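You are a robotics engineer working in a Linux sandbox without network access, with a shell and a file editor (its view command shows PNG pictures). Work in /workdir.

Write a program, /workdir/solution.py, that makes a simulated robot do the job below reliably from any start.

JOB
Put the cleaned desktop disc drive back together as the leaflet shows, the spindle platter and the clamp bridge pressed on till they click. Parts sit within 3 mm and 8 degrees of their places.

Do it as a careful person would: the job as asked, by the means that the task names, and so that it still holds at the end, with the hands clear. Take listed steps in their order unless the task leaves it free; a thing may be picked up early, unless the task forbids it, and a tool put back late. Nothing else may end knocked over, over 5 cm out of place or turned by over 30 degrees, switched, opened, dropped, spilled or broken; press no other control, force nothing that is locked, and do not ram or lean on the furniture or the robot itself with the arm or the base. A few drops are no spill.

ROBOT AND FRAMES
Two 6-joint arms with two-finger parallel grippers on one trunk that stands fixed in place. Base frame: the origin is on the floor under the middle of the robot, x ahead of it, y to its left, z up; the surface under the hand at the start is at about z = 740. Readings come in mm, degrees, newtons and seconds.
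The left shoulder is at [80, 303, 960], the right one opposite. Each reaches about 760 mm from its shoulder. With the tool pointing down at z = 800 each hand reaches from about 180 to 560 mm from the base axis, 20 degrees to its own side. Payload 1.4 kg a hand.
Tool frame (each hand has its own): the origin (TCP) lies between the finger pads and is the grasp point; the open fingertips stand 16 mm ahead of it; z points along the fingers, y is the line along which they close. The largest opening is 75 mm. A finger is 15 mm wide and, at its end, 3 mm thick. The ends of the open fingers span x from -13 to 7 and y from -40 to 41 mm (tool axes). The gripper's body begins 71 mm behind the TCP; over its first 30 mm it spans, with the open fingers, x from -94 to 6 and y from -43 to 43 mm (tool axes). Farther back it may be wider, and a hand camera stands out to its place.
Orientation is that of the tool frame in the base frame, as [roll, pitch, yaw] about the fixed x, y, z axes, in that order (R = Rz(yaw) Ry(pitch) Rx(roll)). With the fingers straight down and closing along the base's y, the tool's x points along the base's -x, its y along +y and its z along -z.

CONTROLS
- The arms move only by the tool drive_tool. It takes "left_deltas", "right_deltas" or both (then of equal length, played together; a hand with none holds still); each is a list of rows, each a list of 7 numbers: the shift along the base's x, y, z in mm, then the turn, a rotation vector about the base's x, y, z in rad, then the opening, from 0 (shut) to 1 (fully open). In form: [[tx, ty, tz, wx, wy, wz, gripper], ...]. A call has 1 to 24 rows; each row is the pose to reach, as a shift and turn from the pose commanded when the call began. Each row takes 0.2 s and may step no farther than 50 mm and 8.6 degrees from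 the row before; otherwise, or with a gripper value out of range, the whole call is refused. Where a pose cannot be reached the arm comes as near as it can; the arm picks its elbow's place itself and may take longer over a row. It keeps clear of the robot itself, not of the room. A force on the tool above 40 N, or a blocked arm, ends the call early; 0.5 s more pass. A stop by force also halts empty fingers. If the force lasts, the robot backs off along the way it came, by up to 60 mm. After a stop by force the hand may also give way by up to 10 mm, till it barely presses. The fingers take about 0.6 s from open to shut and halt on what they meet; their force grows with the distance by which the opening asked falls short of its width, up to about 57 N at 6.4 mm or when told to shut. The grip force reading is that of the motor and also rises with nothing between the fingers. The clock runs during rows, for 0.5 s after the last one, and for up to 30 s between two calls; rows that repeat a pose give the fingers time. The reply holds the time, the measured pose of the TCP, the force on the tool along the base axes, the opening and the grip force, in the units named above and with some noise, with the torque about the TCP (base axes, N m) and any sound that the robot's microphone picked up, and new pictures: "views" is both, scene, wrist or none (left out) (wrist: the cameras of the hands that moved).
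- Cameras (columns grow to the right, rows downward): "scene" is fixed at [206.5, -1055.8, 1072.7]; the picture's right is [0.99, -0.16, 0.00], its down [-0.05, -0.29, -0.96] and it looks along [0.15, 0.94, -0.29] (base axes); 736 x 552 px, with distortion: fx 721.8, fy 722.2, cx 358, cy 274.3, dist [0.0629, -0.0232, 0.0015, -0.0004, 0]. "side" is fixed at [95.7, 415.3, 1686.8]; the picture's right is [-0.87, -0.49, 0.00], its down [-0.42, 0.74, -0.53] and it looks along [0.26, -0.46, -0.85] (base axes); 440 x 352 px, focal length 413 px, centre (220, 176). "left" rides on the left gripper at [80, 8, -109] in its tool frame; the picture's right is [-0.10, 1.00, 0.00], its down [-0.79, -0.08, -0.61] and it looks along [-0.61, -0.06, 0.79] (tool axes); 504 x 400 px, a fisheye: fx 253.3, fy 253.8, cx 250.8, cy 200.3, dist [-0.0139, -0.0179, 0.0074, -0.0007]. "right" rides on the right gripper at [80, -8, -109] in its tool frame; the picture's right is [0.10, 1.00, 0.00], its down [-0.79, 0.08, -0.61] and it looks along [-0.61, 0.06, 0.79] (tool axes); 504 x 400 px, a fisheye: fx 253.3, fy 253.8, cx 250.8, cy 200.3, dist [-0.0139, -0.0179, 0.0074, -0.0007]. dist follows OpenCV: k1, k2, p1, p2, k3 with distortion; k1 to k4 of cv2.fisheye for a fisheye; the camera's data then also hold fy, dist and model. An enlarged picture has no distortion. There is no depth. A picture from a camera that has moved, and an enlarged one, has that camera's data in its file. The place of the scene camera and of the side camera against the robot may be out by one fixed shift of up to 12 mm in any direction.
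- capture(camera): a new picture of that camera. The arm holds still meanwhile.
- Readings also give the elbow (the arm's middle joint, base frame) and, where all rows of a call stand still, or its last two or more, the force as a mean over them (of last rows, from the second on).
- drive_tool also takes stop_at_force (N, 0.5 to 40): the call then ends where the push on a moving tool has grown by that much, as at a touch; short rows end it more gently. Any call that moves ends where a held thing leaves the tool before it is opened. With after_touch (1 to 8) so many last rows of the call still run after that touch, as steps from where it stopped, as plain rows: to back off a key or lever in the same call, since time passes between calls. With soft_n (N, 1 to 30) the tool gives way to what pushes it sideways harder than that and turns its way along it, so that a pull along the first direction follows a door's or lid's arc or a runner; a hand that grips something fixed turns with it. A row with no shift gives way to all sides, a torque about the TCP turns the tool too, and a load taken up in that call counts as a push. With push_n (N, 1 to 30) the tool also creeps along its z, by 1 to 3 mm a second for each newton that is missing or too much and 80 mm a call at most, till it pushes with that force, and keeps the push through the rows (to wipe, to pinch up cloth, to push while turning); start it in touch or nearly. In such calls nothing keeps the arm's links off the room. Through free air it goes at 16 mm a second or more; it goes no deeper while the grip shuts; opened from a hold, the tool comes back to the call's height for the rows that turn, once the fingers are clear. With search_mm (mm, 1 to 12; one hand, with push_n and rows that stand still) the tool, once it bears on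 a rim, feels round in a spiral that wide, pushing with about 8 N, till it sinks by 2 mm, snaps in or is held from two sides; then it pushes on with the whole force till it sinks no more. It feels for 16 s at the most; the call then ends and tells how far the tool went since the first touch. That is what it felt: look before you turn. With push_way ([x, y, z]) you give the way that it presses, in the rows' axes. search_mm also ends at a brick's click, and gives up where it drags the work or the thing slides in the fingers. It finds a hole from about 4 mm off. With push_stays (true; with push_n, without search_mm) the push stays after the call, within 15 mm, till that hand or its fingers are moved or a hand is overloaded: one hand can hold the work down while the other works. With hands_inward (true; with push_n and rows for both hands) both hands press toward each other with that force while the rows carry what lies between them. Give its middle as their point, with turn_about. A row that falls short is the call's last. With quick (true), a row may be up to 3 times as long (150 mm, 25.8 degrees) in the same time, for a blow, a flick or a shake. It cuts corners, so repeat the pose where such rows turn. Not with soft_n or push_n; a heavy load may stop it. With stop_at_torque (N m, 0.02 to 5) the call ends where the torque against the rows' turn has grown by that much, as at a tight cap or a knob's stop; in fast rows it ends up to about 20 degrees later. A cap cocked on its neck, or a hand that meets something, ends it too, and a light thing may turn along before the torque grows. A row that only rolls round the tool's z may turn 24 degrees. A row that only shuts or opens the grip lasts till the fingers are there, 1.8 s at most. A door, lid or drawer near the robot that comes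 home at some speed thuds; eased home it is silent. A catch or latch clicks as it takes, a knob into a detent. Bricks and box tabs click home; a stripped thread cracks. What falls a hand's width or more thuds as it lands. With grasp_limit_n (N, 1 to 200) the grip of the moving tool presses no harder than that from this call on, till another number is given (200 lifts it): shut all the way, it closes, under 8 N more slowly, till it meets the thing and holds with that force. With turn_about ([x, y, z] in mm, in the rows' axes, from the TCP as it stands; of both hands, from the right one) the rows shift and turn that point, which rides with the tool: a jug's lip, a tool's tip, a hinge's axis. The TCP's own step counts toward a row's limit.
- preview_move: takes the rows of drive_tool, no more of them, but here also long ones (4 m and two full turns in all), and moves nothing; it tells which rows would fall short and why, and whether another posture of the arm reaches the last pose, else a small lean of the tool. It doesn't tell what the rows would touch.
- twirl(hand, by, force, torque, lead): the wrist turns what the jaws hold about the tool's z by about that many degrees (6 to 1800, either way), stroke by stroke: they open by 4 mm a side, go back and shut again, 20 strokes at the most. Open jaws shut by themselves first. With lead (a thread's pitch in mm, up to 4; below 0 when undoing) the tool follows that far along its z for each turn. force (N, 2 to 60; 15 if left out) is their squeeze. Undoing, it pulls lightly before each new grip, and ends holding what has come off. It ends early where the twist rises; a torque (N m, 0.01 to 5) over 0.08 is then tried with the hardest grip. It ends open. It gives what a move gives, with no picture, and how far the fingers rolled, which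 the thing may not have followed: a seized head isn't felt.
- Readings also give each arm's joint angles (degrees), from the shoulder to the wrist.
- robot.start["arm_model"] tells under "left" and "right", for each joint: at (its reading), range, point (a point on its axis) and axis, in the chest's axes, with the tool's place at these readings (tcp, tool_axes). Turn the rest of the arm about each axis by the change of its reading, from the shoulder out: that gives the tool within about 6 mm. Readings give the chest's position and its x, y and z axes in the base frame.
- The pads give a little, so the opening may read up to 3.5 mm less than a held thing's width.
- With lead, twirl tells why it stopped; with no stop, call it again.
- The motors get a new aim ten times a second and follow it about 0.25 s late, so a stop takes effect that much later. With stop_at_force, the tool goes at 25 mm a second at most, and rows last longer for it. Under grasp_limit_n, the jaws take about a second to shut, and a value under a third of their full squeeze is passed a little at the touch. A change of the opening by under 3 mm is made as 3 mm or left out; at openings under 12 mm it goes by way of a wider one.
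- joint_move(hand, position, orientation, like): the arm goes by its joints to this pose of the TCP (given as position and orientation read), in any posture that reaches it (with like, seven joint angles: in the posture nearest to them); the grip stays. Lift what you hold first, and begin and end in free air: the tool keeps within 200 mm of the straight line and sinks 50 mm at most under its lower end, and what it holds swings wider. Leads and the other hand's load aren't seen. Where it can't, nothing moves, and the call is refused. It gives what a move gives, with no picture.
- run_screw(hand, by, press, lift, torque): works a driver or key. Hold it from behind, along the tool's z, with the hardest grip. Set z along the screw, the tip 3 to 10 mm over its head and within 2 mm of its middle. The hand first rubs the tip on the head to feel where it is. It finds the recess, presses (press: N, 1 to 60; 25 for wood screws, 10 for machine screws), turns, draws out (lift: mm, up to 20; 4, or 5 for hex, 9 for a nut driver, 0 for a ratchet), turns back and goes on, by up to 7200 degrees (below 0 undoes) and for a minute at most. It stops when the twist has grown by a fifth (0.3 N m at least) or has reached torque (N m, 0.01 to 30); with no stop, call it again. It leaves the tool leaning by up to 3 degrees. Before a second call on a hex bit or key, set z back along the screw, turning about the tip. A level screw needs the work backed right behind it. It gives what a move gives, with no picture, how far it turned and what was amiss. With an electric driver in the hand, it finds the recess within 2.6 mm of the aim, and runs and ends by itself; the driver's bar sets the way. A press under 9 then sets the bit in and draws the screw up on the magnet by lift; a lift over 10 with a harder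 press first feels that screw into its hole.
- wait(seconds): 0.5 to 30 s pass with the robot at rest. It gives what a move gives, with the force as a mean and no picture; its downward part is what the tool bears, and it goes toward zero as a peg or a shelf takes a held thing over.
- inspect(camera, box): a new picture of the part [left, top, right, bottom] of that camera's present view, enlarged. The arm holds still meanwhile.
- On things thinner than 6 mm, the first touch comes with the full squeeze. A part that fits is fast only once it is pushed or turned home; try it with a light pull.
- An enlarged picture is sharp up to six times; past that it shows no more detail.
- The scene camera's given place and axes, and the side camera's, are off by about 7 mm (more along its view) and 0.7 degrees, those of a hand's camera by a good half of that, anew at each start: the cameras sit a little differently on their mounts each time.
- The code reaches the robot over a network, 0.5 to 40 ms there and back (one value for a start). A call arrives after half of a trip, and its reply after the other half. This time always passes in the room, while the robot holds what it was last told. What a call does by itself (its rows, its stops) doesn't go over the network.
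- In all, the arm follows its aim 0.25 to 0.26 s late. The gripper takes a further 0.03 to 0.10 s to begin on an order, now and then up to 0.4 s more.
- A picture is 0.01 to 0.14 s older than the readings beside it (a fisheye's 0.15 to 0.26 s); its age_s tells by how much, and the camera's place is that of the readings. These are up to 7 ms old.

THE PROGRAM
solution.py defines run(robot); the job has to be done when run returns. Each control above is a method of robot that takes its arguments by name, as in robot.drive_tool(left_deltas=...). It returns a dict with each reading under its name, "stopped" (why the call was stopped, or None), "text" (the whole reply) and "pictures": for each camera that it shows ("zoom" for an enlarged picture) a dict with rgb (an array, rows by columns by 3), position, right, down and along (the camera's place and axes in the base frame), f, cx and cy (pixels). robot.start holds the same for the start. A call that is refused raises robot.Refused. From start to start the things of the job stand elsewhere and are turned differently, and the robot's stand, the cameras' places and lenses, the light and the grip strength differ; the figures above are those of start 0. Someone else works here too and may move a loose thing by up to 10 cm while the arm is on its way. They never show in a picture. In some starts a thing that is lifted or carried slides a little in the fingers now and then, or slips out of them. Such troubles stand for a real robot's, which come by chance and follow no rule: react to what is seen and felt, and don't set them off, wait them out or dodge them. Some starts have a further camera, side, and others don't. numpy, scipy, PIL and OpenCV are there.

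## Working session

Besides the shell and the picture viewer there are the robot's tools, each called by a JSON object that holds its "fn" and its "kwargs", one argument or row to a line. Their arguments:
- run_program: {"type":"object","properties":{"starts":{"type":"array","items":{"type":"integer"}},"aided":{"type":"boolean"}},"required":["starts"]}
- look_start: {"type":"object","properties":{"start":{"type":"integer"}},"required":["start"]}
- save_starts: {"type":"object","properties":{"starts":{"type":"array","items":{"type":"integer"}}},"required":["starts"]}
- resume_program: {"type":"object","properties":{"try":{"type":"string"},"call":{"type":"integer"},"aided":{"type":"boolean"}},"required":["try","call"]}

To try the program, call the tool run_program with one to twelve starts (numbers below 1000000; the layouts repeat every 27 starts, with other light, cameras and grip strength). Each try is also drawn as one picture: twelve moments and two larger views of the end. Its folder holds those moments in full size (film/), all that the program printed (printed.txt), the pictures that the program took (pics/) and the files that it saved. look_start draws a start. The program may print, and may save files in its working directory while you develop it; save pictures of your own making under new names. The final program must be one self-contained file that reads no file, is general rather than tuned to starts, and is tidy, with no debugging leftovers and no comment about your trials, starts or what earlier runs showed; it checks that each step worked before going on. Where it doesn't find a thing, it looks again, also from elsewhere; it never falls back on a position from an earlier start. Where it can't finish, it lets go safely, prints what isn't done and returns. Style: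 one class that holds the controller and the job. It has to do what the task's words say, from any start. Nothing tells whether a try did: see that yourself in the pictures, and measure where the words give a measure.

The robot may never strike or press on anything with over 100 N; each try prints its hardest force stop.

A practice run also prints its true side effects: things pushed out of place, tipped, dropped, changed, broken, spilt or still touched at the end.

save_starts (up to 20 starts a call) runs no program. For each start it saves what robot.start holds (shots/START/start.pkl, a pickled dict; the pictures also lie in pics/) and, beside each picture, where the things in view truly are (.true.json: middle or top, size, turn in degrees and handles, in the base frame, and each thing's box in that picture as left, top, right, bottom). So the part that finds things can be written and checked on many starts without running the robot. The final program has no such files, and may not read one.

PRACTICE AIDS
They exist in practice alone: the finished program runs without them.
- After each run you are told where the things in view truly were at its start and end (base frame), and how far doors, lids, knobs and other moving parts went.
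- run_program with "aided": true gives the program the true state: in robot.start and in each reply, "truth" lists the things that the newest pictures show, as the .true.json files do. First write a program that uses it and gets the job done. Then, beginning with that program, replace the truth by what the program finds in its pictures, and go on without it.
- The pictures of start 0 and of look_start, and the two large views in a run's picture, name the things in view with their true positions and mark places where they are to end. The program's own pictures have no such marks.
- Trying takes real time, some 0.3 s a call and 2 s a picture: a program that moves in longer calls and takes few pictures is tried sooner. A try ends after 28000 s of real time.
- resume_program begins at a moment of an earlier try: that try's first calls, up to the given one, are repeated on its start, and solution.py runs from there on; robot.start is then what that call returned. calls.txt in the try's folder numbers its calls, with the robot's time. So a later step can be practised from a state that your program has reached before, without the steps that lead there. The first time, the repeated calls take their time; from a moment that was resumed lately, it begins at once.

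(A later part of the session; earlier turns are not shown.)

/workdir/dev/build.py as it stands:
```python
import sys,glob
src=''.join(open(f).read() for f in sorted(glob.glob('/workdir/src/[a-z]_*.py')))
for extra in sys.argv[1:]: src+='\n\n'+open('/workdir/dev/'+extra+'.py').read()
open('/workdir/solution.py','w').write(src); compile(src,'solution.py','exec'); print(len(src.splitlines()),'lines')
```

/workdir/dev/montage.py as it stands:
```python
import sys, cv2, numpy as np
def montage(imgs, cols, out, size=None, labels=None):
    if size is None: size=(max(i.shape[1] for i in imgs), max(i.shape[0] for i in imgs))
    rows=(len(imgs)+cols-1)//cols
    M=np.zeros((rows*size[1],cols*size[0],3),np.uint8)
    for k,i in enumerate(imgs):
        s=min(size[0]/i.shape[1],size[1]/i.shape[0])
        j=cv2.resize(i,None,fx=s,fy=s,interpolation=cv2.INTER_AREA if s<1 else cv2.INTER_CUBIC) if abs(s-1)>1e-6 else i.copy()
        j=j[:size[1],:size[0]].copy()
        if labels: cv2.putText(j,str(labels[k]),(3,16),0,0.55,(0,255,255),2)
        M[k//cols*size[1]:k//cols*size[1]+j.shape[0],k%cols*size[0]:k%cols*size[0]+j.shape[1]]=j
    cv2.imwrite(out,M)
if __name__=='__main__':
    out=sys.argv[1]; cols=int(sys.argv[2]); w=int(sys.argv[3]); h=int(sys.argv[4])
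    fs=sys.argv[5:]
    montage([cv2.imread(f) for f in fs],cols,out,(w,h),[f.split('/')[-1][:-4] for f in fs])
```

```bash
cd /workdir && ls runs | tail -8; cat dev/l.sh dev/m.sh; for s in 6 33 60; do echo "--- $s"; grep -n -E "==|Setback|SLID|SLIP|shut|picked|seated|!" runs/045_start$s/log.txt | cut -c1-150 | head -50; done
```

```text
044_start18
045_start28
045_start33
045_start45
045_start55
045_start6
045_start60
045_start99
#!/bin/bash
# l.sh RUN_startS : events only
grep -n -E "^==|picked|   !|Setback|seated|offset|SLI" /workdir/runs/$1/log.txt | cut -c1-${2:-150}
#!/bin/bash
# m.sh run cols size n1 n2 ...
d=$(ls -d /workdir/runs/$1_start* 2>/dev/null | head -1); [ -d /workdir/runs/$1 ] && d=/workdir/runs/$1; c=$2; s=$3; shift 3; fs=""
for n in "$@"; do fs="$fs $(ls $d/f$(printf %03d $n)_*.jpg)"; done
python3 /workdir/dev/montage.py /workdir/view/a.png $c $s $s $fs
--- 6
95:== damper R41 w13 >(578,-176,0) [3.7] t=59 real 144 call 95
98:  shut w 9.5 F 12.5
101:  picked w 9.5 F 12.9 [ 0.   0.1 -1.7] [-0.1  0.1 -0.3]
105:== bridge L28 w40 >(362,66,-120) [8.1] t=84 real 166 call 112
108:  shut w 39.1 F 55.9
110:  picked w 39.1 F 55.4 [ 0.5  0.  -0.1] [-0.5 -0.1 -0.1]
119:== bridge R46 w40 RAKE [4.4] t=117 real 193 call 131
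122:  shut w 39.1 F 56.0
129:  picked w 39.1 F 56.0 [-0.9 -0.2 -0.2] [-0.3  0.   0.3]
138:== bridge R46 w40 >(470,-242,-160) [4.3] t=166 real 235 call 154
147:== board R20 w26 SEAT [2.4] t=178 real 251 call 162
150:  shut w 24.7 F 56.3
152:  picked w 24.7 F 55.6 [ 0.1  0.1 -1. ] [-0.1 -0.2  0.1]
176:  seated board [ 0.2  0.2  0.5 -0.4  0.1 -0.1]
177:== damper R28 w13 SEAT [2.5] t=214 real 290 call 196
180:  shut w 8.7 F 18.7
183:  picked w 8.7 F 18.5 [ 0.6 -0.  -0.1] [ 0.3 -0.1  0.1]
211:  seated damper [  0.1  -0.3   0.2   0.5  -0.2 107.4]
212:== damper R20 w13 SEAT [1.7] t=245 real 327 call 230
215:  shut w 10.6 F 8.3
217:  SLIP damper at [ 576.9 -176.3  759.4]
218:f151 Setback: the damper has slipped out of the fingers.
222:== damper R35 w13 SEAT [3.8] t=261 real 341 call 246
225:  shut w 9.5 F 12.7
228:  picked w 9.5 F 12.8 [-0.5 -0.1  0.2] [0.2 0.  0.1]
256:  seated damper [ 0.4 -0.3  0.1  0.4 -0.4 83.3]
257:== damper R28 w13 SEAT [2.2] t=296 real 380 call 283
260:  shut w 10.3 F 9.0
268:f182 Setback: the damper was not gripped well.
269:== damper R46 w13 >(362,0,0) [4.0] t=317 real 398 call 301
272:  shut w 9.1 F 15.7
275:  picked w 9.1 F 15.5 [0.6 0.2 0.7] [ 0.4 -0.4 -0.2]
279:== damper L10 w13 SEAT [0.2] t=342 real 419 call 320
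282:  shut w 9.1 F 19.2
290:  picked w 9.1 F 19.6 [-0.4  1.9 -2.2] [-0.5  0.9 -0.1]
320:  seated damper [ -0.4  -0.7   0.6  -0.   -0.1 107.2]
321:== damper R20 w13 SEAT [2.9] t=381 real 461 call 357
324:  shut w 9.5 F 14.5
332:  picked w 9.5 F 14.6 [-0.3 -1.1 -0.3] [0.1 0.4 0. ]
360:  seated damper [ 0.9 -0.6  0.6 -0.1 -0.  95.3]
--- 33
97:== damper R41 w13 >(578,-176,0) [3.7] t=58 real 145 call 97
100:  shut w 10.2 F 9.4
103:  picked w 10.2 F 9.0 [ 0.1 -0.1  0.8] [-0.2 -0.2 -0.1]
107:== bridge L28 w40 >(362,66,-120) [7.8] t=84 real 167 call 115
110:  shut w 39.1 F 56.0
112:  picked w 39.1 F 56.1 [0.1 0.1 1.4] [ 0.  -0.   0.1]
121:== bridge R46 w40 RAKE [4.2] t=119 real 193 call 138
124:  shut w 38.8 F 56.2
131:  picked w 38.8 F 56.0 [-0.9  0.  -2.1] [-0.1 -0.2  0.1]
138:f109 Setback: the bridge has slid in the fingers.
139:== bridge R46 w40 >(578,-440,140) [5.5] t=158 real 223 call 155
143:== bridge R50 w40 RAKE [4.8] t=169 real 233 call 163
146:  shut w 39.1 F 55.6
148:  picked w 39.1 F 56.0 [-0.1 -0.5 -0.7] [0.2 0.  0.8]
157:== bridge R50 w40 >(362,66,-100) [5.6] t=197 real 262 call 185
166:== chassis R10 w14 >(470,-88,-80) [0.1] t=210 real 280 call 193
169:  shut w 15.0 F 56.1
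171:  picked w 15.0 F 56.1 [ 0.   0.  -0.4] [-0.  -0.   0.3]
175:== board R10 w26 SEAT [1.8] t=240 real 307 call 212
178:  shut w 24.8 F 55.7
180:  picked w 24.8 F 55.8 [ 0.1 -0.5  0.3] [-0.1  0.2  0.2]
203:  seated board [ 0.1 -0.6  0.5 -0.3  0.   0.2]
204:== damper R20 w13 SEAT [1.6] t=276 real 339 call 247
207:  shut w 10.2 F 8.9
210:  picked w 10.2 F 8.5 [1.1 0.  0.5] [ 0.6 -0.8 -0.1]
240:  seated damper [-0.2  0.3  0.3  0.3 -0.2 83.4]
241:== damper R20 w13 SEAT [1.6] t=309 real 377 call 283
244:  shut w 9.9 F 11.6
247:  picked w 9.9 F 11.9 [ 0.7 -0.1  1. ] [ 0.2 -0.4  0.1]
275:  seated damper [-0.2  0.1 -0.2  0.2 -0.2 83.9]
276:== damper R35 w13 SEAT [3.2] t=340 real 409 call 319
279:  shut w 10.2 F 7.9
282:  picked w 10.2 F 7.9 [ 0.4 -0.1  1.6] [ 0.3 -0.1  0. ]
316:  seated damper [ -0.   -0.5   0.4   0.7   0.1 155.2]
317:== damper R46 w13 >(470,-198,0) [3.7] t=374 real 452 call 356
320:  shut w 10.5 F 7.9
323:  picked w 10.5 F 7.5 [ 0.7 -0.2  1.8] [ 0.5 -0.7 -0. ]
327:== damper R0 w13 SEAT [0.1] t=399 real 494 call 377
330:  shut w 10.2 F 24.1
343:  picked w 10.2 F 24.4 [1.  0.  2.1] [ 0.1 -0.2 -0.2]
352:f237 Setback: the damper has slid in the fingers.
353:== damper R0 w13 >(452,-198,0) [3.0] t=418 real 527 call 391
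362:== damper R10 w13 SEAT [0.3] t=432 real 550 call 399
365:  shut w 9.2 F 14.3
368:  picked w 9.2 F 14.3 [ 1.6 -0.   1.2] [ 0.3 -0.6  0.2]
396:  seated damper [  0.4  -0.3   0.1   0.2   0.  143.3]
--- 60
99:== damper R41 w13 >(578,-198,0) [3.7] t=57 real 149 call 99
102:  shut w 11.2 F 13.0
110:f090 Setback: the damper was not gripped well.
111:== damper R46 w13 >(578,-198,0) [3.9] t=79 real 164 call 113
114:  shut w 10.2 F 9.1
117:  picked w 10.2 F 9.6 [1.4 0.1 0.7] [ 0.1 -0.5 -0.2]
121:== bridge L28 w40 >(380,66,-120) [8.4] t=97 real 182 call 131
124:  shut w 39.3 F 56.2
126:  picked w 39.3 F 55.7 [0.9 0.1 1. ] [ 0.3 -0.2 -0.1]
135:== bridge R46 w40 RAKE [4.7] t=130 real 210 call 151
139:  shut w 39.3 F 55.8
146:  picked w 39.3 F 56.2 [ 0.5 -0.2 -0.4] [ 0.  -0.2  0.3]
155:== bridge R46 w40 >(470,-264,180) [4.2] t=180 real 254 call 175
159:== chassis R10 w14 >(452,-88,-40) [0.1] t=191 real 270 call 183
162:  shut w 14.9 F 55.4
164:  picked w 14.9 F 56.0 [-0.2  0.4 -0.1] [-0.1 -0.1  0. ]
168:== board R10 w26 SEAT [1.9] t=218 real 302 call 199
171:  shut w 24.8 F 56.1
173:  picked w 24.8 F 56.1 [-0.  -0.2 -0.4] [-1.2  0.5 -0.3]
197:  seated board [-0.1 -0.2  0.4 -0.3 -0.  -0.2]
198:== damper R0 w13 SEAT [1.3] t=254 real 335 call 233
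201:  shut w 8.9 F 19.5
204:  picked w 8.9 F 19.0 [1.4 0.  0.5] [ 0.1  0.  -0.1]
233:  seated damper [ -0.3   0.3   0.9   0.3  -0.2 -35.6]
234:== damper R20 w13 SEAT [1.7] t=286 real 374 call 268
237:  shut w 10.2 F 8.1
240:  picked w 10.2 F 8.8 [0.7 0.1 0.6] [ 0.   0.2 -0. ]
267:  seated damper [-0.1 -0.2 -0.   0.3 -0.2 83.3]
268:== damper R35 w13 >(470,-220,0) [3.1] t=317 real 410 call 301
271:  shut w 10.2 F 8.3
274:  picked w 10.2 F 8.3 [0.8 0.  0.5] [ 0.  -0.  -0.3]
278:== damper R0 w13 SEAT [0.1] t=337 real 428 call 318
281:  shut w 9.2 F 15.4
284:  picked w 9.2 F 15.4 [ 0.2 -0.1 -0.1] [0.1 0.  0.2]
312:  seated damper [-0.3 -0.3  0.3 -0.1 -0.1 36.1]
313:== damper R46 w13 >(470,-220,0) [4.0] t=366 real 463 call 351
316:  shut w 10.2 F 7.9
319:  picked w 10.2 F 8.3 [-0.8 -0.1  0. ] [0.3 0.  0.1]
323:== damper R0 w13 SEAT [0.3] t=388 real 491 call 369
326:  shut w 10.6 F 7.3
329:  picked w 10.6 F 8.1 [ 1.2 -0.2  0.2] [0.3 0.3 0. ]
357:  seated damper [  0.4  -0.3  -0.1   0.1   0.1 155.4]
```

```bash
cd /workdir && python3 dev/build.py debug x9 && cp -r src src_old_9
```

```text
2114 lines
```

{"fn": "run_program", "kwargs": {
  "starts": [108,109,110,111,112,113,114,115,116,117,118,119]
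}}

```text
start 108: the program ran to its end; ended at 623 s after 629 calls; force stops 0; side effects: none; picture: runs/046_start108/film.png
truly, at the start (base frame, mm): drive chassis middle [431.0, -151.0, 762.0], turned 79.0 degrees; controller board middle [617.0, -401.0, 753.0], turned -82.0 degrees; rubber damper middle [494.0, -271.0, 744.0], turned 115.0 degrees; rubber damper middle [366.0, -303.0, 744.0], turned 124.0 degrees; rubber damper middle [464.0, -381.0, 744.0], turned 77.0 degrees; rubber damper middle [500.0, -430.0, 744.0], turned 104.0 degrees; motor deck middle [611.0, -218.0, 754.0], turned -176.0 degrees; laser pickup middle [511.0, -492.0, 745.0], turned 56.0 degrees; large gear middle [366.0, -463.0, 747.0], turned 48.0 degrees; small gear middle [335.0, -559.0, 747.0], turned 113.0 degrees; medium gear middle [654.0, -317.0, 747.0], turned 146.0 degrees; disc loader middle [478.0, 85.0, 756.0], turned -70.0 degrees; clamp disc middle [300.0, -9.0, 746.0], turned 24.0 degrees; spindle platter middle [317.0, -280.0, 745.0], turned 51.0 degrees; clamp bridge middle [506.0, 284.0, 753.0], turned -36.0 degrees; antistatic pad middle [482.0, 86.0, 747.0], turned -70.0 degrees
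truly, at the end (base frame, mm): drive chassis middle [431.0, -151.0, 762.0], turned 79.0 degrees; controller board middle [412.0, -148.0, 748.0], turned 79.0 degrees; rubber damper middle [445.0, -193.0, 748.0], turned -168.0 degrees; rubber damper middle [460.0, -119.0, 748.0], turned 14.0 degrees; rubber damper middle [363.0, -177.0, 748.0], turned -142.0 degrees; motor deck middle [412.0, -148.0, 761.0], turned 79.0 degrees; laser pickup middle [393.0, -145.0, 760.0], turned 79.0 degrees; large gear middle [482.0, -194.0, 751.0], turned 68.0 degrees; small gear middle [487.0, -164.0, 751.0], turned 145.0 degrees; medium gear middle [492.0, -138.0, 751.0], turned 178.0 degrees; disc loader middle [435.0, -153.0, 769.0], turned 79.0 degrees; clamp disc middle [438.0, -153.0, 781.0], turned -28.0 degrees; spindle platter middle [439.0, -153.0, 768.0], turned 71.0 degrees; clamp bridge middle [439.0, -153.0, 781.0], turned -101.0 degrees; antistatic pad middle [507.0, 284.0, 744.0], turned -126.0 degrees; antistatic pad middle [553.0, -284.0, 745.0], turned -89.0 degrees
truly, parts that move: flat return box lid flap turns from 90 (shut) to 0 (open) degrees: 0 at the start, 0 to 0 on the way, 0 at the end
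f387 The drive is assembled.
moves 16 plunges 14 real 906 cpu 70

start 109: the program ran to its end; ended at 729 s after 551 calls; force stops 0; side effects: none; picture: runs/046_start109/film.png
truly, at the start (base frame, mm): drive chassis middle [585.0, -37.0, 762.0], turned 173.0 degrees; controller board middle [475.0, -360.0, 753.0], turned -107.0 degrees; rubber damper middle [465.0, -58.0, 744.0], turned 169.0 degrees; rubber damper middle [450.0, -288.0, 744.0], turned -173.0 degrees; rubber damper middle [495.0, -465.0, 745.0], turned 114.0 degrees; rubber damper middle [611.0, -176.0, 744.0], turned -84.0 degrees; motor deck middle [514.0, -496.0, 754.0], turned 107.0 degrees; laser pickup middle [425.0, -188.0, 745.0], turned 105.0 degrees; large gear middle [392.0, -4.0, 747.0], turned -38.0 degrees; small gear middle [387.0, -481.0, 747.0], turned -54.0 degrees; medium gear middle [348.0, -207.0, 747.0], turned 116.0 degrees; disc loader middle [552.0, 180.0, 756.0], turned -89.0 degrees; clamp disc middle [429.0, 163.0, 746.0], turned 166.0 degrees; spindle platter middle [744.0, -285.0, 745.0], turned 61.0 degrees; clamp bridge middle [451.0, 320.0, 753.0], turned -18.0 degrees; antistatic pad middle [451.0, 320.0, 744.0], turned -108.0 degrees
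truly, at the end (base frame, mm): drive chassis middle [415.0, -1.0, 762.0], turned 179.0 degrees; controller board middle [415.0, -21.0, 748.0], turned 179.0 degrees; rubber damper middle [452.0, -64.0, 748.0], turned -28.0 degrees; rubber damper middle [495.0, -465.0, 745.0], turned 114.0 degrees; rubber damper middle [453.0, 20.0, 748.0], turned -102.0 degrees; motor deck middle [514.0, -496.0, 754.0], turned 107.0 degrees; laser pickup middle [425.0, -188.0, 745.0], turned 105.0 degrees; large gear middle [358.0, -156.0, 747.0], turned -50.0 degrees; small gear middle [387.0, -481.0, 747.0], turned -54.0 degrees; medium gear middle [348.0, -207.0, 747.0], turned 116.0 degrees; disc loader middle [552.0, 180.0, 756.0], turned -89.0 degrees; clamp disc middle [429.0, 163.0, 746.0], turned 166.0 degrees; spindle platter middle [744.0, -285.0, 745.0], turned 61.0 degrees; clamp bridge middle [451.0, 320.0, 753.0], turned -18.0 degrees; antistatic pad middle [451.0, 320.0, 744.0], turned -108.0 degrees; antistatic pad middle [475.0, -360.0, 744.0], turned -107.0 degrees
f192 Setback: the damper is not where it should be.
f233 Setback: the deck is not where it should be.
f247 Setback: there is no way to go on with the damper.
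f247 Setback: there is no way to go on with the damper.
f247 Setback: there is no way to go on with the damper.
f247 Not fitted: damper, yellow gear, red gear, white gear, deck, platter, pickup, loader, bridge, clamp.
moves 9 plunges 4 real 900 cpu 108

start 110: the program ran to its end; ended at 710 s after 691 calls; force stops 0; side effects: none; picture: runs/046_start110/film.png
truly, at the start (base frame, mm): drive chassis middle [517.0, -28.0, 762.0], turned -1.0 degrees; controller board middle [618.0, -300.0, 753.0], turned -82.0 degrees; rubber damper middle [290.0, -219.0, 744.0], turned 95.0 degrees; rubber damper middle [444.0, -290.0, 744.0], turned 43.0 degrees; rubber damper middle [357.0, -270.0, 744.0], turned -159.0 degrees; rubber damper middle [655.0, -246.0, 744.0], turned -172.0 degrees; motor deck middle [316.0, -34.0, 748.0], turned 83.0 degrees; laser pickup middle [399.0, -201.0, 745.0], turned -74.0 degrees; large gear middle [329.0, -453.0, 747.0], turned 16.0 degrees; small gear middle [493.0, -321.0, 747.0], turned -143.0 degrees; medium gear middle [468.0, -159.0, 747.0], turned 115.0 degrees; disc loader middle [465.0, 193.0, 756.0], turned -80.0 degrees; clamp disc middle [310.0, 60.0, 746.0], turned -104.0 degrees; spindle platter middle [532.0, -467.0, 745.0], turned -29.0 degrees; clamp bridge middle [481.0, 372.0, 753.0], turned -13.0 degrees; antistatic pad middle [481.0, 372.0, 744.0], turned -103.0 degrees
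truly, at the end (base frame, mm): drive chassis middle [396.0, -25.0, 762.0], turned -60.0 degrees; controller board middle [414.0, -15.0, 748.0], turned -59.0 degrees; rubber damper middle [469.0, -26.0, 748.0], turned -159.0 degrees; rubber damper middle [430.0, 39.0, 748.0], turned 150.0 degrees; rubber damper middle [358.0, -3.0, 748.0], turned 151.0 degrees; rubber damper middle [396.0, -69.0, 748.0], turned -99.0 degrees; motor deck middle [412.0, -15.0, 761.0], turned -60.0 degrees; laser pickup middle [427.0, -7.0, 760.0], turned -60.0 degrees; large gear middle [330.0, -26.0, 751.0], turned 87.0 degrees; small gear middle [345.0, -52.0, 751.0], turned -106.0 degrees; medium gear middle [359.0, -75.0, 751.0], turned 142.0 degrees; disc loader middle [392.0, -27.0, 769.0], turned -60.0 degrees; clamp disc middle [389.0, -30.0, 781.0], turned -116.0 degrees; spindle platter middle [389.0, -29.0, 768.0], turned -65.0 degrees; clamp bridge middle [389.0, -29.0, 781.0], turned -60.0 degrees; antistatic pad middle [481.0, 371.0, 744.0], turned -103.0 degrees
truly, parts that move: flat return box lid flap turns from 90 (shut) to 0 (open) degrees: 0 at the start, 0 to 0 on the way, 0 at the end
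f116 Setback: the damper was not gripped well.
f419 The drive is assembled.
moves 18 plunges 15 real 986 cpu 83

start 111: the program ran to its end; ended at 653 s after 636 calls; force stops 0; side effects: none; picture: runs/046_start111/film.png
truly, at the start (base frame, mm): drive chassis middle [464.0, 74.0, 762.0], turned -95.0 degrees; controller board middle [551.0, -214.0, 753.0], turned -77.0 degrees; rubber damper middle [579.0, 74.0, 744.0], turned -55.0 degrees; rubber damper middle [456.0, -291.0, 744.0], turned 45.0 degrees; rubber damper middle [302.0, 74.0, 744.0], turned -43.0 degrees; rubber damper middle [543.0, -397.0, 744.0], turned -41.0 degrees; motor deck middle [385.0, -384.0, 748.0], turned 142.0 degrees; laser pickup middle [388.0, -225.0, 745.0], turned 97.0 degrees; large gear middle [531.0, -62.0, 747.0], turned 45.0 degrees; small gear middle [320.0, -120.0, 747.0], turned 47.0 degrees; medium gear middle [470.0, -231.0, 747.0], turned 41.0 degrees; disc loader middle [484.0, 280.0, 756.0], turned -86.0 degrees; clamp disc middle [312.0, 306.0, 746.0], turned -67.0 degrees; spindle platter middle [648.0, -289.0, 745.0], turned 32.0 degrees; clamp bridge middle [501.0, 413.0, 753.0], turned -7.0 degrees; antistatic pad middle [551.0, -214.0, 744.0], turned -77.0 degrees
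truly, at the end (base frame, mm): drive chassis middle [378.0, -19.0, 762.0], turned 159.0 degrees; controller board middle [370.0, -38.0, 748.0], turned 159.0 degrees; rubber damper middle [392.0, -91.0, 748.0], turned 154.0 degrees; rubber damper middle [421.0, -12.0, 748.0], turned 25.0 degrees; rubber damper middle [320.0, -64.0, 748.0], turned -87.0 degrees; motor deck middle [371.0, -36.0, 761.0], turned 159.0 degrees; laser pickup middle [364.0, -54.0, 760.0], turned 159.0 degrees; large gear middle [429.0, 24.0, 751.0], turned 60.0 degrees; small gear middle [400.0, 34.0, 751.0], turned 50.0 degrees; medium gear middle [376.0, 44.0, 751.0], turned 104.0 degrees; disc loader middle [379.0, -14.0, 769.0], turned 159.0 degrees; clamp disc middle [381.0, -11.0, 781.0], turned -159.0 degrees; spindle platter middle [381.0, -11.0, 768.0], turned 82.0 degrees; clamp bridge middle [381.0, -12.0, 781.0], turned -21.0 degrees; antistatic pad middle [501.0, 413.0, 744.0], turned -97.0 degrees; antistatic pad middle [488.0, 280.0, 747.0], turned -86.0 degrees
truly, parts that move: flat return box lid flap turns from 90 (shut) to 0 (open) degrees: 0 at the start, 0 to 0 on the way, 0 at the end
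f386 The drive is assembled.
moves 16 plunges 14 real 945 cpu 74

start 112: the program ran to its end; ended at 747 s after 690 calls; force stops 0; side effects: none; picture: runs/046_start112/film.png
truly, at the start (base frame, mm): drive chassis middle [423.0, 60.0, 762.0], turned 121.0 degrees; controller board middle [556.0, -219.0, 753.0], turned -112.0 degrees; rubber damper middle [397.0, 306.0, 744.0], turned 60.0 degrees; rubber damper middle [656.0, -299.0, 744.0], turned -87.0 degrees; rubber damper middle [646.0, 142.0, 744.0], turned -144.0 degrees; rubber damper middle [350.0, -222.0, 744.0], turned 103.0 degrees; motor deck middle [627.0, 34.0, 748.0], turned 141.0 degrees; laser pickup middle [475.0, -94.0, 745.0], turned -123.0 degrees; large gear middle [440.0, -222.0, 747.0], turned -14.0 degrees; small gear middle [678.0, -75.0, 747.0], turned -124.0 degrees; medium gear middle [353.0, -129.0, 747.0], turned -52.0 degrees; disc loader middle [537.0, 305.0, 756.0], turned -102.0 degrees; clamp disc middle [421.0, 453.0, 746.0], turned -97.0 degrees; spindle platter middle [423.0, -327.0, 745.0], turned 92.0 degrees; clamp bridge middle [546.0, 439.0, 753.0], turned -3.0 degrees; antistatic pad middle [556.0, -219.0, 744.0], turned -112.0 degrees
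truly, at the end (base frame, mm): drive chassis middle [449.0, 24.0, 762.0], turned -81.0 degrees; controller board middle [469.0, 27.0, 748.0], turned -81.0 degrees; rubber damper middle [504.0, 72.0, 748.0], turned -52.0 degrees; rubber damper middle [422.0, 59.0, 748.0], turned -39.0 degrees; rubber damper middle [516.0, -4.0, 748.0], turned 81.0 degrees; motor deck middle [468.0, 27.0, 761.0], turned -81.0 degrees; laser pickup middle [485.0, 29.0, 760.0], turned -81.0 degrees; large gear middle [387.0, 47.0, 751.0], turned -50.0 degrees; small gear middle [392.0, 18.0, 751.0], turned -38.0 degrees; medium gear middle [396.0, -8.0, 751.0], turned -50.0 degrees; disc loader middle [446.0, 23.0, 769.0], turned -81.0 degrees; clamp disc middle [442.0, 23.0, 781.0], turned -118.0 degrees; spindle platter middle [441.0, 23.0, 768.0], turned 36.0 degrees; clamp bridge middle [441.0, 23.0, 781.0], turned -81.0 degrees; antistatic pad middle [546.0, 439.0, 744.0], turned -93.0 degrees; antistatic pad middle [541.0, 305.0, 747.0], turned -102.0 degrees
truly, parts that move: flat return box left lid wing turns from 90 (shut) to 0 (open) degrees: 0 at the start, 0 to 0 on the way, 0 at the end; flat return box lid flap turns from 90 (shut) to 0 (open) degrees: 0 at the start, 0 to 0 on the way, 0 at the end
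f223 Setback: the white gear is not where it should be.
f399 The drive is assembled.
moves 20 plunges 14 real 1016 cpu 85

start 113: the program ran to its end; ended at 618 s after 576 calls; force stops 0; side effects: none; picture: runs/046_start113/film.png
truly, at the start (base frame, mm): drive chassis middle [486.0, 135.0, 762.0], turned 94.0 degrees; controller board middle [498.0, -215.0, 753.0], turned -90.0 degrees; rubber damper middle [429.0, -235.0, 744.0], turned 154.0 degrees; rubber damper middle [391.0, 14.0, 744.0], turned -122.0 degrees; rubber damper middle [243.0, 182.0, 744.0], turned -2.0 degrees; rubber damper middle [299.0, 98.0, 744.0], turned 73.0 degrees; motor deck middle [503.0, -107.0, 758.0], turned -24.0 degrees; laser pickup middle [496.0, -348.0, 745.0], turned 13.0 degrees; large gear middle [392.0, -335.0, 747.0], turned -100.0 degrees; small gear middle [247.0, -79.0, 747.0], turned -91.0 degrees; medium gear middle [333.0, -211.0, 747.0], turned 144.0 degrees; disc loader middle [421.0, 304.0, 756.0], turned -96.0 degrees; clamp disc middle [337.0, -10.0, 746.0], turned 15.0 degrees; spindle platter middle [277.0, -25.0, 745.0], turned 143.0 degrees; clamp bridge middle [403.0, 475.0, 753.0], turned -24.0 degrees; antistatic pad middle [425.0, 304.0, 747.0], turned -96.0 degrees
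truly, at the end (base frame, mm): drive chassis middle [398.0, 43.0, 762.0], turned -20.0 degrees; controller board middle [404.0, 62.0, 748.0], turned -20.0 degrees; rubber damper middle [455.0, 88.0, 748.0], turned -176.0 degrees; rubber damper middle [384.0, 114.0, 748.0], turned 167.0 degrees; rubber damper middle [426.0, 9.0, 748.0], turned -34.0 degrees; rubber damper middle [354.0, 35.0, 748.0], turned 130.0 degrees; motor deck middle [404.0, 61.0, 761.0], turned -20.0 degrees; laser pickup middle [410.0, 78.0, 760.0], turned -20.0 degrees; large gear middle [348.0, -1.0, 751.0], turned -47.0 degrees; small gear middle [376.0, -11.0, 751.0], turned -157.0 degrees; medium gear middle [401.0, -20.0, 751.0], turned 172.0 degrees; disc loader middle [397.0, 40.0, 769.0], turned -20.0 degrees; clamp disc middle [291.0, -89.0, 746.0], turned 3.0 degrees; spindle platter middle [395.0, 35.0, 768.0], turned 61.0 degrees; clamp bridge middle [403.0, 475.0, 753.0], turned -24.0 degrees; antistatic pad middle [403.0, 475.0, 744.0], turned -114.0 degrees
truly, parts that move: flat return box lid flap turns from 90 (shut) to 0 (open) degrees: 0 at the start, 0 to 0 on the way, 0 at the end
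f327 Setback: there is no way to go on with the bridge.
f327 Setback: there is no way to go on with the bridge.
f327 Setback: there is no way to go on with the bridge.
f327 Not fitted: bridge, clamp.
moves 16 plunges 12 real 900 cpu 87

start 114: the program ran to its end; ended at 966 s after 898 calls; force stops 0; side effects: none; picture: runs/046_start114/film.png
truly, at the start (base frame, mm): drive chassis middle [482.0, -40.0, 762.0], turned -97.0 degrees; controller board middle [553.0, -331.0, 753.0], turned -88.0 degrees; rubber damper middle [653.0, -182.0, 744.0], turned 145.0 degrees; rubber damper middle [686.0, -234.0, 744.0], turned 166.0 degrees; rubber damper middle [412.0, -215.0, 744.0], turned -22.0 degrees; rubber damper middle [769.0, -236.0, 744.0], turned 58.0 degrees; motor deck middle [468.0, -479.0, 748.0], turned -162.0 degrees; laser pickup middle [335.0, -180.0, 745.0], turned 90.0 degrees; large gear middle [672.0, -8.0, 747.0], turned -4.0 degrees; small gear middle [502.0, -184.0, 747.0], turned 26.0 degrees; medium gear middle [379.0, -319.0, 747.0], turned 93.0 degrees; disc loader middle [571.0, 147.0, 756.0], turned -72.0 degrees; clamp disc middle [343.0, -51.0, 746.0], turned 124.0 degrees; spindle platter middle [687.0, -417.0, 745.0], turned -99.0 degrees; clamp bridge middle [664.0, 284.0, 753.0], turned -3.0 degrees; antistatic pad middle [593.0, -235.0, 745.0], turned -90.0 degrees
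truly, at the end (base frame, mm): drive chassis middle [454.0, -84.0, 762.0], turned -40.0 degrees; controller board middle [468.0, -69.0, 748.0], turned -40.0 degrees; rubber damper middle [411.0, -77.0, 748.0], turned 135.0 degrees; rubber damper middle [466.0, -13.0, 748.0], turned -70.0 degrees; motor deck middle [467.0, -70.0, 761.0], turned -40.0 degrees; laser pickup middle [478.0, -56.0, 760.0], turned -41.0 degrees; large gear middle [392.0, -108.0, 751.0], turned -32.0 degrees; small gear middle [415.0, -127.0, 751.0], turned 34.0 degrees; medium gear middle [435.0, -144.0, 751.0], turned 115.0 degrees; disc loader middle [452.0, -86.0, 769.0], turned -40.0 degrees; clamp disc middle [449.0, -90.0, 781.0], turned 120.0 degrees; spindle platter middle [449.0, -90.0, 768.0], turned -55.0 degrees; clamp bridge middle [449.0, -90.0, 781.0], turned 140.0 degrees; antistatic pad middle [553.0, -331.0, 744.0], turned -88.0 degrees; antistatic pad middle [591.0, -238.0, 745.0], turned -89.0 degrees; antistatic pad middle [575.0, 149.0, 747.0], turned -72.0 degrees
f105 Setback: the bridge has slid in the fingers.
f157 Setback: the damper was not gripped well.
f531 The drive is assembled.
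moves 26 plunges 20 real 1196 cpu 102

start 115: the program ran to its end; ended at 692 s after 664 calls; force stops 0; side effects: none; picture: runs/046_start115/film.png
truly, at the start (base frame, mm): drive chassis middle [532.0, -9.0, 762.0], turned 171.0 degrees; controller board middle [414.0, -244.0, 753.0], turned -61.0 degrees; rubber damper middle [293.0, -141.0, 744.0], turned 59.0 degrees; rubber damper middle [435.0, -447.0, 744.0], turned -11.0 degrees; rubber damper middle [271.0, -98.0, 744.0], turned -87.0 degrees; rubber damper middle [640.0, -333.0, 744.0], turned 50.0 degrees; motor deck middle [405.0, -358.0, 748.0], turned -166.0 degrees; laser pickup middle [309.0, -371.0, 745.0], turned 3.0 degrees; large gear middle [400.0, -19.0, 747.0], turned -33.0 degrees; small gear middle [384.0, -75.0, 747.0], turned 21.0 degrees; medium gear middle [315.0, -89.0, 747.0], turned -166.0 degrees; disc loader middle [425.0, 204.0, 756.0], turned -78.0 degrees; clamp disc middle [274.0, 215.0, 746.0], turned 46.0 degrees; spindle platter middle [463.0, -148.0, 745.0], turned -101.0 degrees; clamp bridge middle [603.0, 351.0, 753.0], turned -6.0 degrees; antistatic pad middle [429.0, 205.0, 747.0], turned -78.0 degrees
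truly, at the end (base frame, mm): drive chassis middle [360.0, 23.0, 762.0], turned 99.0 degrees; controller board middle [341.0, 20.0, 748.0], turned 99.0 degrees; motor deck middle [341.0, 20.0, 761.0], turned 99.0 degrees; laser pickup middle [323.0, 17.0, 760.0], turned 99.0 degrees; large gear middle [423.0, 1.0, 751.0], turned 19.0 degrees; small gear middle [418.0, 30.0, 751.0], turned 11.0 degrees; medium gear middle [414.0, 56.0, 751.0], turned 173.0 degrees; disc loader middle [364.0, 24.0, 769.0], turned 99.0 degrees; clamp disc middle [368.0, 25.0, 781.0], turned 98.0 degrees; spindle platter middle [368.0, 25.0, 768.0], turned -56.0 degrees; clamp bridge middle [368.0, 25.0, 781.0], turned -81.0 degrees; antistatic pad middle [414.0, -244.0, 744.0], turned -61.0 degrees; antistatic pad middle [429.0, 205.0, 747.0], turned -78.0 degrees; antistatic pad middle [603.0, 351.0, 744.0], turned -96.0 degrees; flat return box lid flap middle [468.0, -657.0, 741.0], turned to 0.0 degrees (shut 90.0, open 0.0); antistatic pad middle [543.0, -185.0, 745.0], turned -90.0 degrees
truly, parts that move: flat return box lid flap turns from 90 (shut) to 0 (open) degrees: 0 at the start, 0 to 0 on the way, 0 at the end
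f245 Setback: the platter is not where it should be.
f336 Setback: the bridge has slipped out of the fingers.
f400 The drive is assembled.
moves 19 plunges 14 real 961 cpu 84

start 116: the program ran to its end; ended at 780 s after 781 calls; force stops 0; side effects: none; picture: runs/046_start116/film.png
truly, at the start (base frame, mm): drive chassis middle [298.0, 176.0, 762.0], turned 1.0 degrees; controller board middle [469.0, -81.0, 753.0], turned -62.0 degrees; rubber damper middle [422.0, -6.0, 744.0], turned -173.0 degrees; rubber damper middle [406.0, 152.0, 744.0], turned -103.0 degrees; rubber damper middle [471.0, -171.0, 744.0], turned 173.0 degrees; rubber damper middle [603.0, -74.0, 744.0], turned 129.0 degrees; motor deck middle [322.0, -251.0, 756.0], turned 84.0 degrees; large gear middle [299.0, -73.0, 747.0], turned -39.0 degrees; small gear middle [593.0, 62.0, 747.0], turned 100.0 degrees; medium gear middle [547.0, 198.0, 747.0], turned -129.0 degrees; disc loader middle [351.0, 389.0, 756.0], turned -76.0 degrees; clamp disc middle [382.0, 605.0, 746.0], turned 127.0 degrees; spindle platter middle [504.0, 100.0, 745.0], turned 140.0 degrees; clamp bridge middle [418.0, 542.0, 753.0], turned -2.0 degrees; flat return box lid flap middle [418.0, -457.0, 741.0], turned to 0.0 degrees (shut 90.0, open 0.0); antistatic pad middle [354.0, 390.0, 747.0], turned -76.0 degrees
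truly, at the end (base frame, mm): drive chassis middle [325.0, 91.0, 762.0], turned 60.0 degrees; controller board middle [308.0, 101.0, 748.0], turned 59.0 degrees; rubber damper middle [363.0, 112.0, 748.0], turned 161.0 degrees; motor deck middle [308.0, 100.0, 761.0], turned 60.0 degrees; laser pickup middle [292.0, 109.0, 760.0], turned 60.0 degrees; small gear middle [374.0, 60.0, 751.0], turned 38.0 degrees; medium gear middle [388.0, 82.0, 751.0], turned -152.0 degrees; disc loader middle [328.0, 89.0, 769.0], turned 60.0 degrees; clamp disc middle [331.0, 87.0, 781.0], turned 43.0 degrees; spindle platter middle [331.0, 87.0, 768.0], turned -162.0 degrees; clamp bridge middle [332.0, 87.0, 781.0], turned -120.0 degrees; antistatic pad middle [354.0, 390.0, 747.0], turned -76.0 degrees; flat return box lid flap middle [418.0, -457.0, 741.0], turned to 0.0 degrees (shut 90.0, open 0.0); flat return box left lid wing middle [311.0, -547.0, 741.0], turned to 0.0 degrees (shut 90.0, open 0.0); antistatic pad middle [418.0, 542.0, 744.0], turned -92.0 degrees; flat return box lid middle [418.0, -551.0, 741.0], turned to 0.0 degrees (shut 90.0, open 0.0)
truly, parts that move: flat return box lid flap turns from 90 (shut) to 0 (open) degrees: 0 at the start, 0 to 0 on the way, 0 at the end; flat return box left lid wing turns from 90 (shut) to 0 (open) degrees: 0 at the start, 0 to 0 on the way, 0 at the end; flat return box lid turns from 90 (shut) to 0 (open) degrees: 0 at the start, 0 to 0 on the way, 0 at the end
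f276 Setback: the yellow gear is not where it should be.
f484 The drive is assembled.
moves 17 plunges 14 real 1133 cpu 108

start 117: the program ran to its end; ended at 691 s after 566 calls; force stops 0; side effects: none; picture: runs/046_start117/film.png
truly, at the start (base frame, mm): drive chassis middle [469.0, 102.0, 762.0], turned -82.0 degrees; controller board middle [645.0, -193.0, 753.0], turned -72.0 degrees; rubber damper middle [629.0, 65.0, 744.0], turned 111.0 degrees; rubber damper middle [633.0, -271.0, 744.0], turned -171.0 degrees; rubber damper middle [637.0, 28.0, 744.0], turned -38.0 degrees; rubber damper middle [332.0, -175.0, 744.0], turned -149.0 degrees; motor deck middle [389.0, -70.0, 748.0], turned 136.0 degrees; laser pickup middle [348.0, -243.0, 745.0], turned -90.0 degrees; large gear middle [561.0, 242.0, 747.0], turned 167.0 degrees; small gear middle [547.0, -251.0, 747.0], turned -157.0 degrees; medium gear middle [528.0, -183.0, 747.0], turned -126.0 degrees; disc loader middle [416.0, 298.0, 756.0], turned -90.0 degrees; clamp disc middle [311.0, 95.0, 746.0], turned 57.0 degrees; spindle platter middle [438.0, -198.0, 745.0], turned 176.0 degrees; clamp bridge middle [483.0, 479.0, 753.0], turned 27.0 degrees; antistatic pad middle [420.0, 298.0, 747.0], turned -90.0 degrees
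truly, at the end (base frame, mm): drive chassis middle [378.0, -23.0, 762.0], turned -100.0 degrees; controller board middle [397.0, -26.0, 748.0], turned -100.0 degrees; rubber damper middle [363.0, 18.0, 748.0], turned 68.0 degrees; rubber damper middle [432.0, -71.0, 748.0], turned 172.0 degrees; rubber damper middle [711.0, -104.0, 746.0], turned 155.0 degrees; rubber damper middle [445.0, 3.0, 748.0], turned -100.0 degrees; motor deck middle [469.0, -310.0, 748.0], turned 80.0 degrees; laser pickup middle [348.0, -243.0, 745.0], turned -90.0 degrees; large gear middle [561.0, 242.0, 747.0], turned 167.0 degrees; small gear middle [547.0, -251.0, 747.0], turned -157.0 degrees; medium gear middle [528.0, -183.0, 747.0], turned -126.0 degrees; disc loader middle [416.0, 298.0, 756.0], turned -90.0 degrees; clamp disc middle [311.0, 95.0, 746.0], turned 57.0 degrees; spindle platter middle [438.0, -198.0, 745.0], turned 176.0 degrees; clamp bridge middle [483.0, 479.0, 753.0], turned 27.0 degrees; antistatic pad middle [420.0, 298.0, 747.0], turned -90.0 degrees
truly, parts that move: flat return box lid flap turns from 90 (shut) to 0 (open) degrees: 0 at the start, 0 to 0 on the way, 0 at the end
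f182 Setback: the damper has slipped out of the fingers.
f200 Setback: the damper is not where it should be.
f212 Setback: the damper is not where it should be.
f224 Setback: there is no way to go on with the damper.
f236 Setback: the damper is not where it should be.
f248 Setback: there is no way to go on with the damper.
f248 Not fitted: damper, yellow gear, red gear, white gear, deck, platter, pickup, loader, bridge, clamp.
moves 12 plunges 4 real 881 cpu 93

start 118: the program ran to its end; ended at 721 s after 735 calls; force stops 0; side effects: none; picture: runs/046_start118/film.png
truly, at the start (base frame, mm): drive chassis middle [557.0, -45.0, 762.0], turned 1.0 degrees; controller board middle [704.0, -209.0, 753.0], turned -87.0 degrees; rubber damper middle [377.0, -257.0, 744.0], turned -177.0 degrees; rubber damper middle [533.0, -381.0, 744.0], turned 112.0 degrees; rubber damper middle [472.0, -271.0, 744.0], turned -8.0 degrees; rubber damper middle [528.0, -291.0, 744.0], turned -102.0 degrees; motor deck middle [432.0, -353.0, 756.0], turned -76.0 degrees; laser pickup middle [444.0, -329.0, 745.0], turned 144.0 degrees; large gear middle [687.0, 38.0, 747.0], turned -9.0 degrees; small gear middle [488.0, -233.0, 747.0], turned 169.0 degrees; medium gear middle [361.0, -45.0, 747.0], turned 34.0 degrees; disc loader middle [502.0, 185.0, 756.0], turned -83.0 degrees; clamp disc middle [368.0, 162.0, 746.0], turned 71.0 degrees; spindle platter middle [391.0, -183.0, 745.0], turned -135.0 degrees; clamp bridge middle [547.0, 366.0, 753.0], turned 21.0 degrees; antistatic pad middle [547.0, 366.0, 744.0], turned -69.0 degrees
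truly, at the end (base frame, mm): drive chassis middle [557.0, -45.0, 762.0], turned 1.0 degrees; controller board middle [704.0, -209.0, 753.0], turned -87.0 degrees; rubber damper middle [377.0, -257.0, 744.0], turned -177.0 degrees; rubber damper middle [533.0, -381.0, 744.0], turned 112.0 degrees; rubber damper middle [472.0, -271.0, 744.0], turned -8.0 degrees; rubber damper middle [523.0, -308.0, 744.0], turned -116.0 degrees; motor deck middle [432.0, -353.0, 756.0], turned -76.0 degrees; laser pickup middle [444.0, -329.0, 745.0], turned 144.0 degrees; large gear middle [687.0, 38.0, 747.0], turned -9.0 degrees; small gear middle [488.0, -233.0, 747.0], turned 169.0 degrees; medium gear middle [361.0, -45.0, 747.0], turned 34.0 degrees; disc loader middle [502.0, 185.0, 756.0], turned -83.0 degrees; clamp disc middle [368.0, 162.0, 746.0], turned 71.0 degrees; spindle platter middle [391.0, -183.0, 745.0], turned -135.0 degrees; clamp bridge middle [547.0, 366.0, 753.0], turned 21.0 degrees; antistatic pad middle [547.0, 366.0, 744.0], turned -69.0 degrees
truly, parts that move: flat return box lid flap turns from 90 (shut) to 0 (open) degrees: 0 at the start, 0 to 0 on the way, 0 at the end
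f335 Not fitted: board, damper, damper, damper, damper, yellow gear, red gear, white gear, deck, platter, pickup, l
moves 30 plunges 0 real 953 cpu 106

start 119: the program ran to its end; ended at 949 s after 840 calls; force stops 0; side effects: none; picture: runs/046_start119/film.png
truly, at the start (base frame, mm): drive chassis middle [622.0, 77.0, 762.0], turned -100.0 degrees; controller board middle [671.0, -299.0, 753.0], turned -102.0 degrees; rubber damper middle [656.0, -75.0, 744.0], turned -40.0 degrees; rubber damper middle [381.0, -24.0, 744.0], turned -68.0 degrees; rubber damper middle [525.0, -273.0, 745.0], turned 46.0 degrees; rubber damper middle [384.0, -247.0, 744.0], turned 7.0 degrees; motor deck middle [496.0, -221.0, 753.0], turned 53.0 degrees; laser pickup middle [629.0, -379.0, 745.0], turned 70.0 degrees; large gear middle [534.0, -73.0, 747.0], turned 67.0 degrees; small gear middle [432.0, -346.0, 747.0], turned 156.0 degrees; medium gear middle [470.0, -43.0, 747.0], turned 124.0 degrees; disc loader middle [578.0, 265.0, 756.0], turned -98.0 degrees; clamp disc middle [478.0, 117.0, 746.0], turned -72.0 degrees; spindle platter middle [422.0, 15.0, 745.0], turned 101.0 degrees; clamp bridge middle [580.0, 399.0, 753.0], turned -13.0 degrees; flat return box left lid wing middle [460.0, -697.0, 741.0], turned to 0.0 degrees (shut 90.0, open 0.0)
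truly, at the end (base frame, mm): drive chassis middle [469.0, -461.0, 762.0], turned 100.0 degrees; controller board middle [450.0, -464.0, 748.0], turned 100.0 degrees; rubber damper middle [497.0, -494.0, 748.0], turned -111.0 degrees; rubber damper middle [401.0, -434.0, 748.0], turned -86.0 degrees; rubber damper middle [414.0, -509.0, 748.0], turned 53.0 degrees; motor deck middle [451.0, -464.0, 761.0], turned 100.0 degrees; laser pickup middle [432.0, -467.0, 760.0], turned 100.0 degrees; large gear middle [532.0, -482.0, 751.0], turned 11.0 degrees; small gear middle [527.0, -452.0, 751.0], turned 40.0 degrees; medium gear middle [522.0, -427.0, 751.0], turned 108.0 degrees; disc loader middle [473.0, -460.0, 769.0], turned 100.0 degrees; clamp disc middle [477.0, -459.0, 781.0], turned -103.0 degrees; spindle platter middle [477.0, -459.0, 768.0], turned 40.0 degrees; clamp bridge middle [477.0, -459.0, 781.0], turned -80.0 degrees; antistatic pad middle [580.0, 400.0, 744.0], turned -103.0 degrees; antistatic pad middle [582.0, 265.0, 747.0], turned -98.0 degrees
truly, parts that move: flat return box left lid wing turns from 90 (shut) to 0 (open) degrees: 0 at the start, 0 to 0 on the way, 0 at the end; flat return box lid flap turns from 90 (shut) to 0 (open) degrees: 0 at the start, 0 to 0 on the way, 0 at the end
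f087 Setback: the board is not where it should be.
f146 Setback: the damper is not where it should be.
f176 Setback: the bridge has slid in the fingers.
f471 The drive is assembled.
moves 30 plunges 14 real 1172 cpu 96
```

```bash
cd /workdir; for s in 109 113 117 118; do echo "--- $s"; grep -n -E "^==|Setback|SLID|SLIP|lost|   !" runs/046_start$s/log.txt | cut -c1-150 | head -45; done
```

```text
--- 109
143:lost ['damper'] off []
144:== white gear R10 w13 >(362,-154,0) [2.5] t=116 real 349 call 178
153:== damper R10 w13 >(470,-110,0) [2.2] t=148 real 383 call 196
163:== chassis R28 w14 >(416,0,180) [0.9] t=173 real 412 call 214
172:== board R0 w14 SEAT [2.1] t=202 real 440 call 231
201:== damper R-10 w13 SEAT [0.8] t=233 real 481 call 264
238:== damper R-10 w13 SEAT [0.6] t=271 real 528 call 302
241:f192 Setback: the damper is not where it should be.
243:== damper R0 w13 SEAT [1.0] t=285 real 539 call 310
278:== damper R28 w13 SEAT [1.8] t=317 real 587 call 343
312:== deck R35 w26 >(542,-154,100) [3.7] t=368 real 647 call 384
315:f233 Setback: the deck is not where it should be.
330:f247 Setback: there is no way to go on with the damper.
331:f247 Setback: there is no way to go on with the damper.
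332:f247 Setback: there is no way to go on with the damper.
--- 113
70:lost [] off []
71:== clamp R10 w33 >(290,-88,0) [2.3] t=57 real 207 call 87
80:== damper R10 w13 >(326,-66,0) [2.4] t=90 real 247 call 104
90:== platter R0 w28 >(344,-110,0) [2.4] t=115 real 288 call 121
99:== chassis L0 w14 >(398,44,-19) [0.3] t=140 real 316 call 138
108:== board R10 w26 SEAT [2.1] t=176 real 344 call 156
137:== damper L-10 w13 SEAT [0.7] t=215 real 394 call 190
172:== damper R28 w13 SEAT [2.9] t=256 real 440 call 226
207:== damper L0 w13 SEAT [0.1] t=292 real 487 call 260
243:== damper L0 w13 SEAT [1.1] t=333 real 536 call 297
280:== yellow gear R0 w13 SEAT [0.0] t=366 real 586 call 333
314:== red gear R0 w13 SEAT [0.1] t=405 real 637 call 369
348:== white gear R0 w13 SEAT [0.0] t=436 real 680 call 402
382:== deck R10 w26 SEAT [1.9] t=469 real 724 call 435
416:== platter R0 w28 SEAT [0.3] t=499 real 762 call 468
448:   ! None ['heard: snap']
454:== pickup R20 w22 SEAT [2.5] t=535 real 809 call 503
492:== loader L0 w38 SEAT [0.8] t=566 real 847 call 535
543:f327 Setback: there is no way to go on with the bridge.
544:f327 Setback: there is no way to go on with the bridge.
545:f327 Setback: there is no way to go on with the bridge.
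--- 117
84:lost [] off []
85:== deck R0 w26 >(470,-308,80) [2.9] t=60 real 240 call 101
94:== chassis L0 w14 >(380,-22,-100) [0.1] t=94 real 280 call 119
103:== board R35 w26 >(398,-154,-59) [4.5] t=126 real 305 call 136
112:== board R0 w26 SEAT [0.1] t=152 real 325 call 153
141:== damper R10 w13 SEAT [1.1] t=180 real 363 call 186
178:== damper R28 w13 SEAT [2.7] t=212 real 415 call 222
213:== damper L35 w13 >(452,88,0) [2.9] t=244 real 457 call 257
228:== damper L0 w13 SEAT [0.1] t=274 real 484 call 277
265:== damper L41 w13 >(452,88,0) [3.7] t=304 real 530 call 312
270:  SLIP damper at [641.6  32.3 763.2]
271:f182 Setback: the damper has slipped out of the fingers.
288:== damper R53 w13 >(470,-132,0) [4.3] t=437 real 659 call 383
291:f200 Setback: the damper is not where it should be.
302:== damper R50 w13 >(470,-132,0) [5.4] t=491 real 711 call 423
305:f212 Setback: the damper is not where it should be.
318:f224 Setback: there is no way to go on with the damper.
329:== damper R53 w13 >(470,-132,0) [6.0] t=609 real 820 call 511
332:f236 Setback: the damper is not where it should be.
345:f248 Setback: there is no way to go on with the damper.
--- 118
156:lost ['pickup'] off []
157:== damper R10 w13 >(524,-264,0) [2.1] t=120 real 346 call 191
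167:== damper R10 w13 >(560,-264,0) [2.2] t=151 real 371 call 210
177:== damper R10 w13 >(524,-264,0) [2.1] t=171 real 393 call 229
187:== damper R10 w13 >(560,-264,0) [2.2] t=190 real 414 call 247
197:== damper R10 w13 >(524,-264,0) [2.2] t=209 real 435 call 264
207:== damper R10 w13 >(560,-264,0) [2.2] t=232 real 460 call 286
217:== damper R10 w13 >(524,-264,0) [2.1] t=252 real 485 call 305
227:== damper R10 w13 >(560,-264,0) [2.2] t=270 real 509 call 322
237:== damper R10 w13 >(524,-264,0) [2.2] t=290 real 535 call 340
247:== damper R10 w13 >(560,-264,0) [2.2] t=310 real 558 call 359
257:== damper R10 w13 >(524,-264,0) [2.2] t=329 real 580 call 377
267:== damper R10 w13 >(560,-264,0) [2.2] t=347 real 603 call 394
277:== damper R10 w13 >(524,-264,0) [2.2] t=367 real 624 call 412
287:== damper R10 w13 >(524,-308,0) [2.2] t=386 real 647 call 429
297:== damper R10 w13 >(560,-308,0) [2.2] t=405 real 668 call 447
307:== damper R10 w13 >(524,-308,0) [2.2] t=424 real 685 call 464
318:== damper R10 w13 >(560,-308,0) [2.2] t=447 real 708 call 485
328:== damper R10 w13 >(524,-308,0) [2.2] t=466 real 726 call 502
339:== damper R10 w13 >(560,-308,0) [2.2] t=488 real 747 call 522
349:== damper R10 w13 >(524,-308,0) [2.2] t=509 real 765 call 541
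359:== damper R10 w13 >(560,-308,0) [2.2] t=528 real 784 call 559
369:== damper R10 w13 >(524,-308,0) [2.1] t=547 real 803 call 576
379:== damper R10 w13 >(560,-308,0) [2.2] t=566 real 822 call 594
389:== damper R10 w13 >(524,-308,0) [2.2] t=585 real 841 call 611
399:== damper R10 w13 >(560,-308,0) [2.2] t=603 real 859 call 628
409:== damper R10 w13 >(524,-308,0) [2.2] t=622 real 873 call 645
419:== damper R10 w13 >(560,-308,0) [2.2] t=641 real 888 call 664
429:== damper R10 w13 >(524,-308,0) [2.2] t=661 real 905 call 682
439:== damper R10 w13 >(560,-308,0) [2.2] t=680 real 920 call 700
449:== damper R10 w13 >(524,-308,0) [2.2] t=698 real 936 call 717
```

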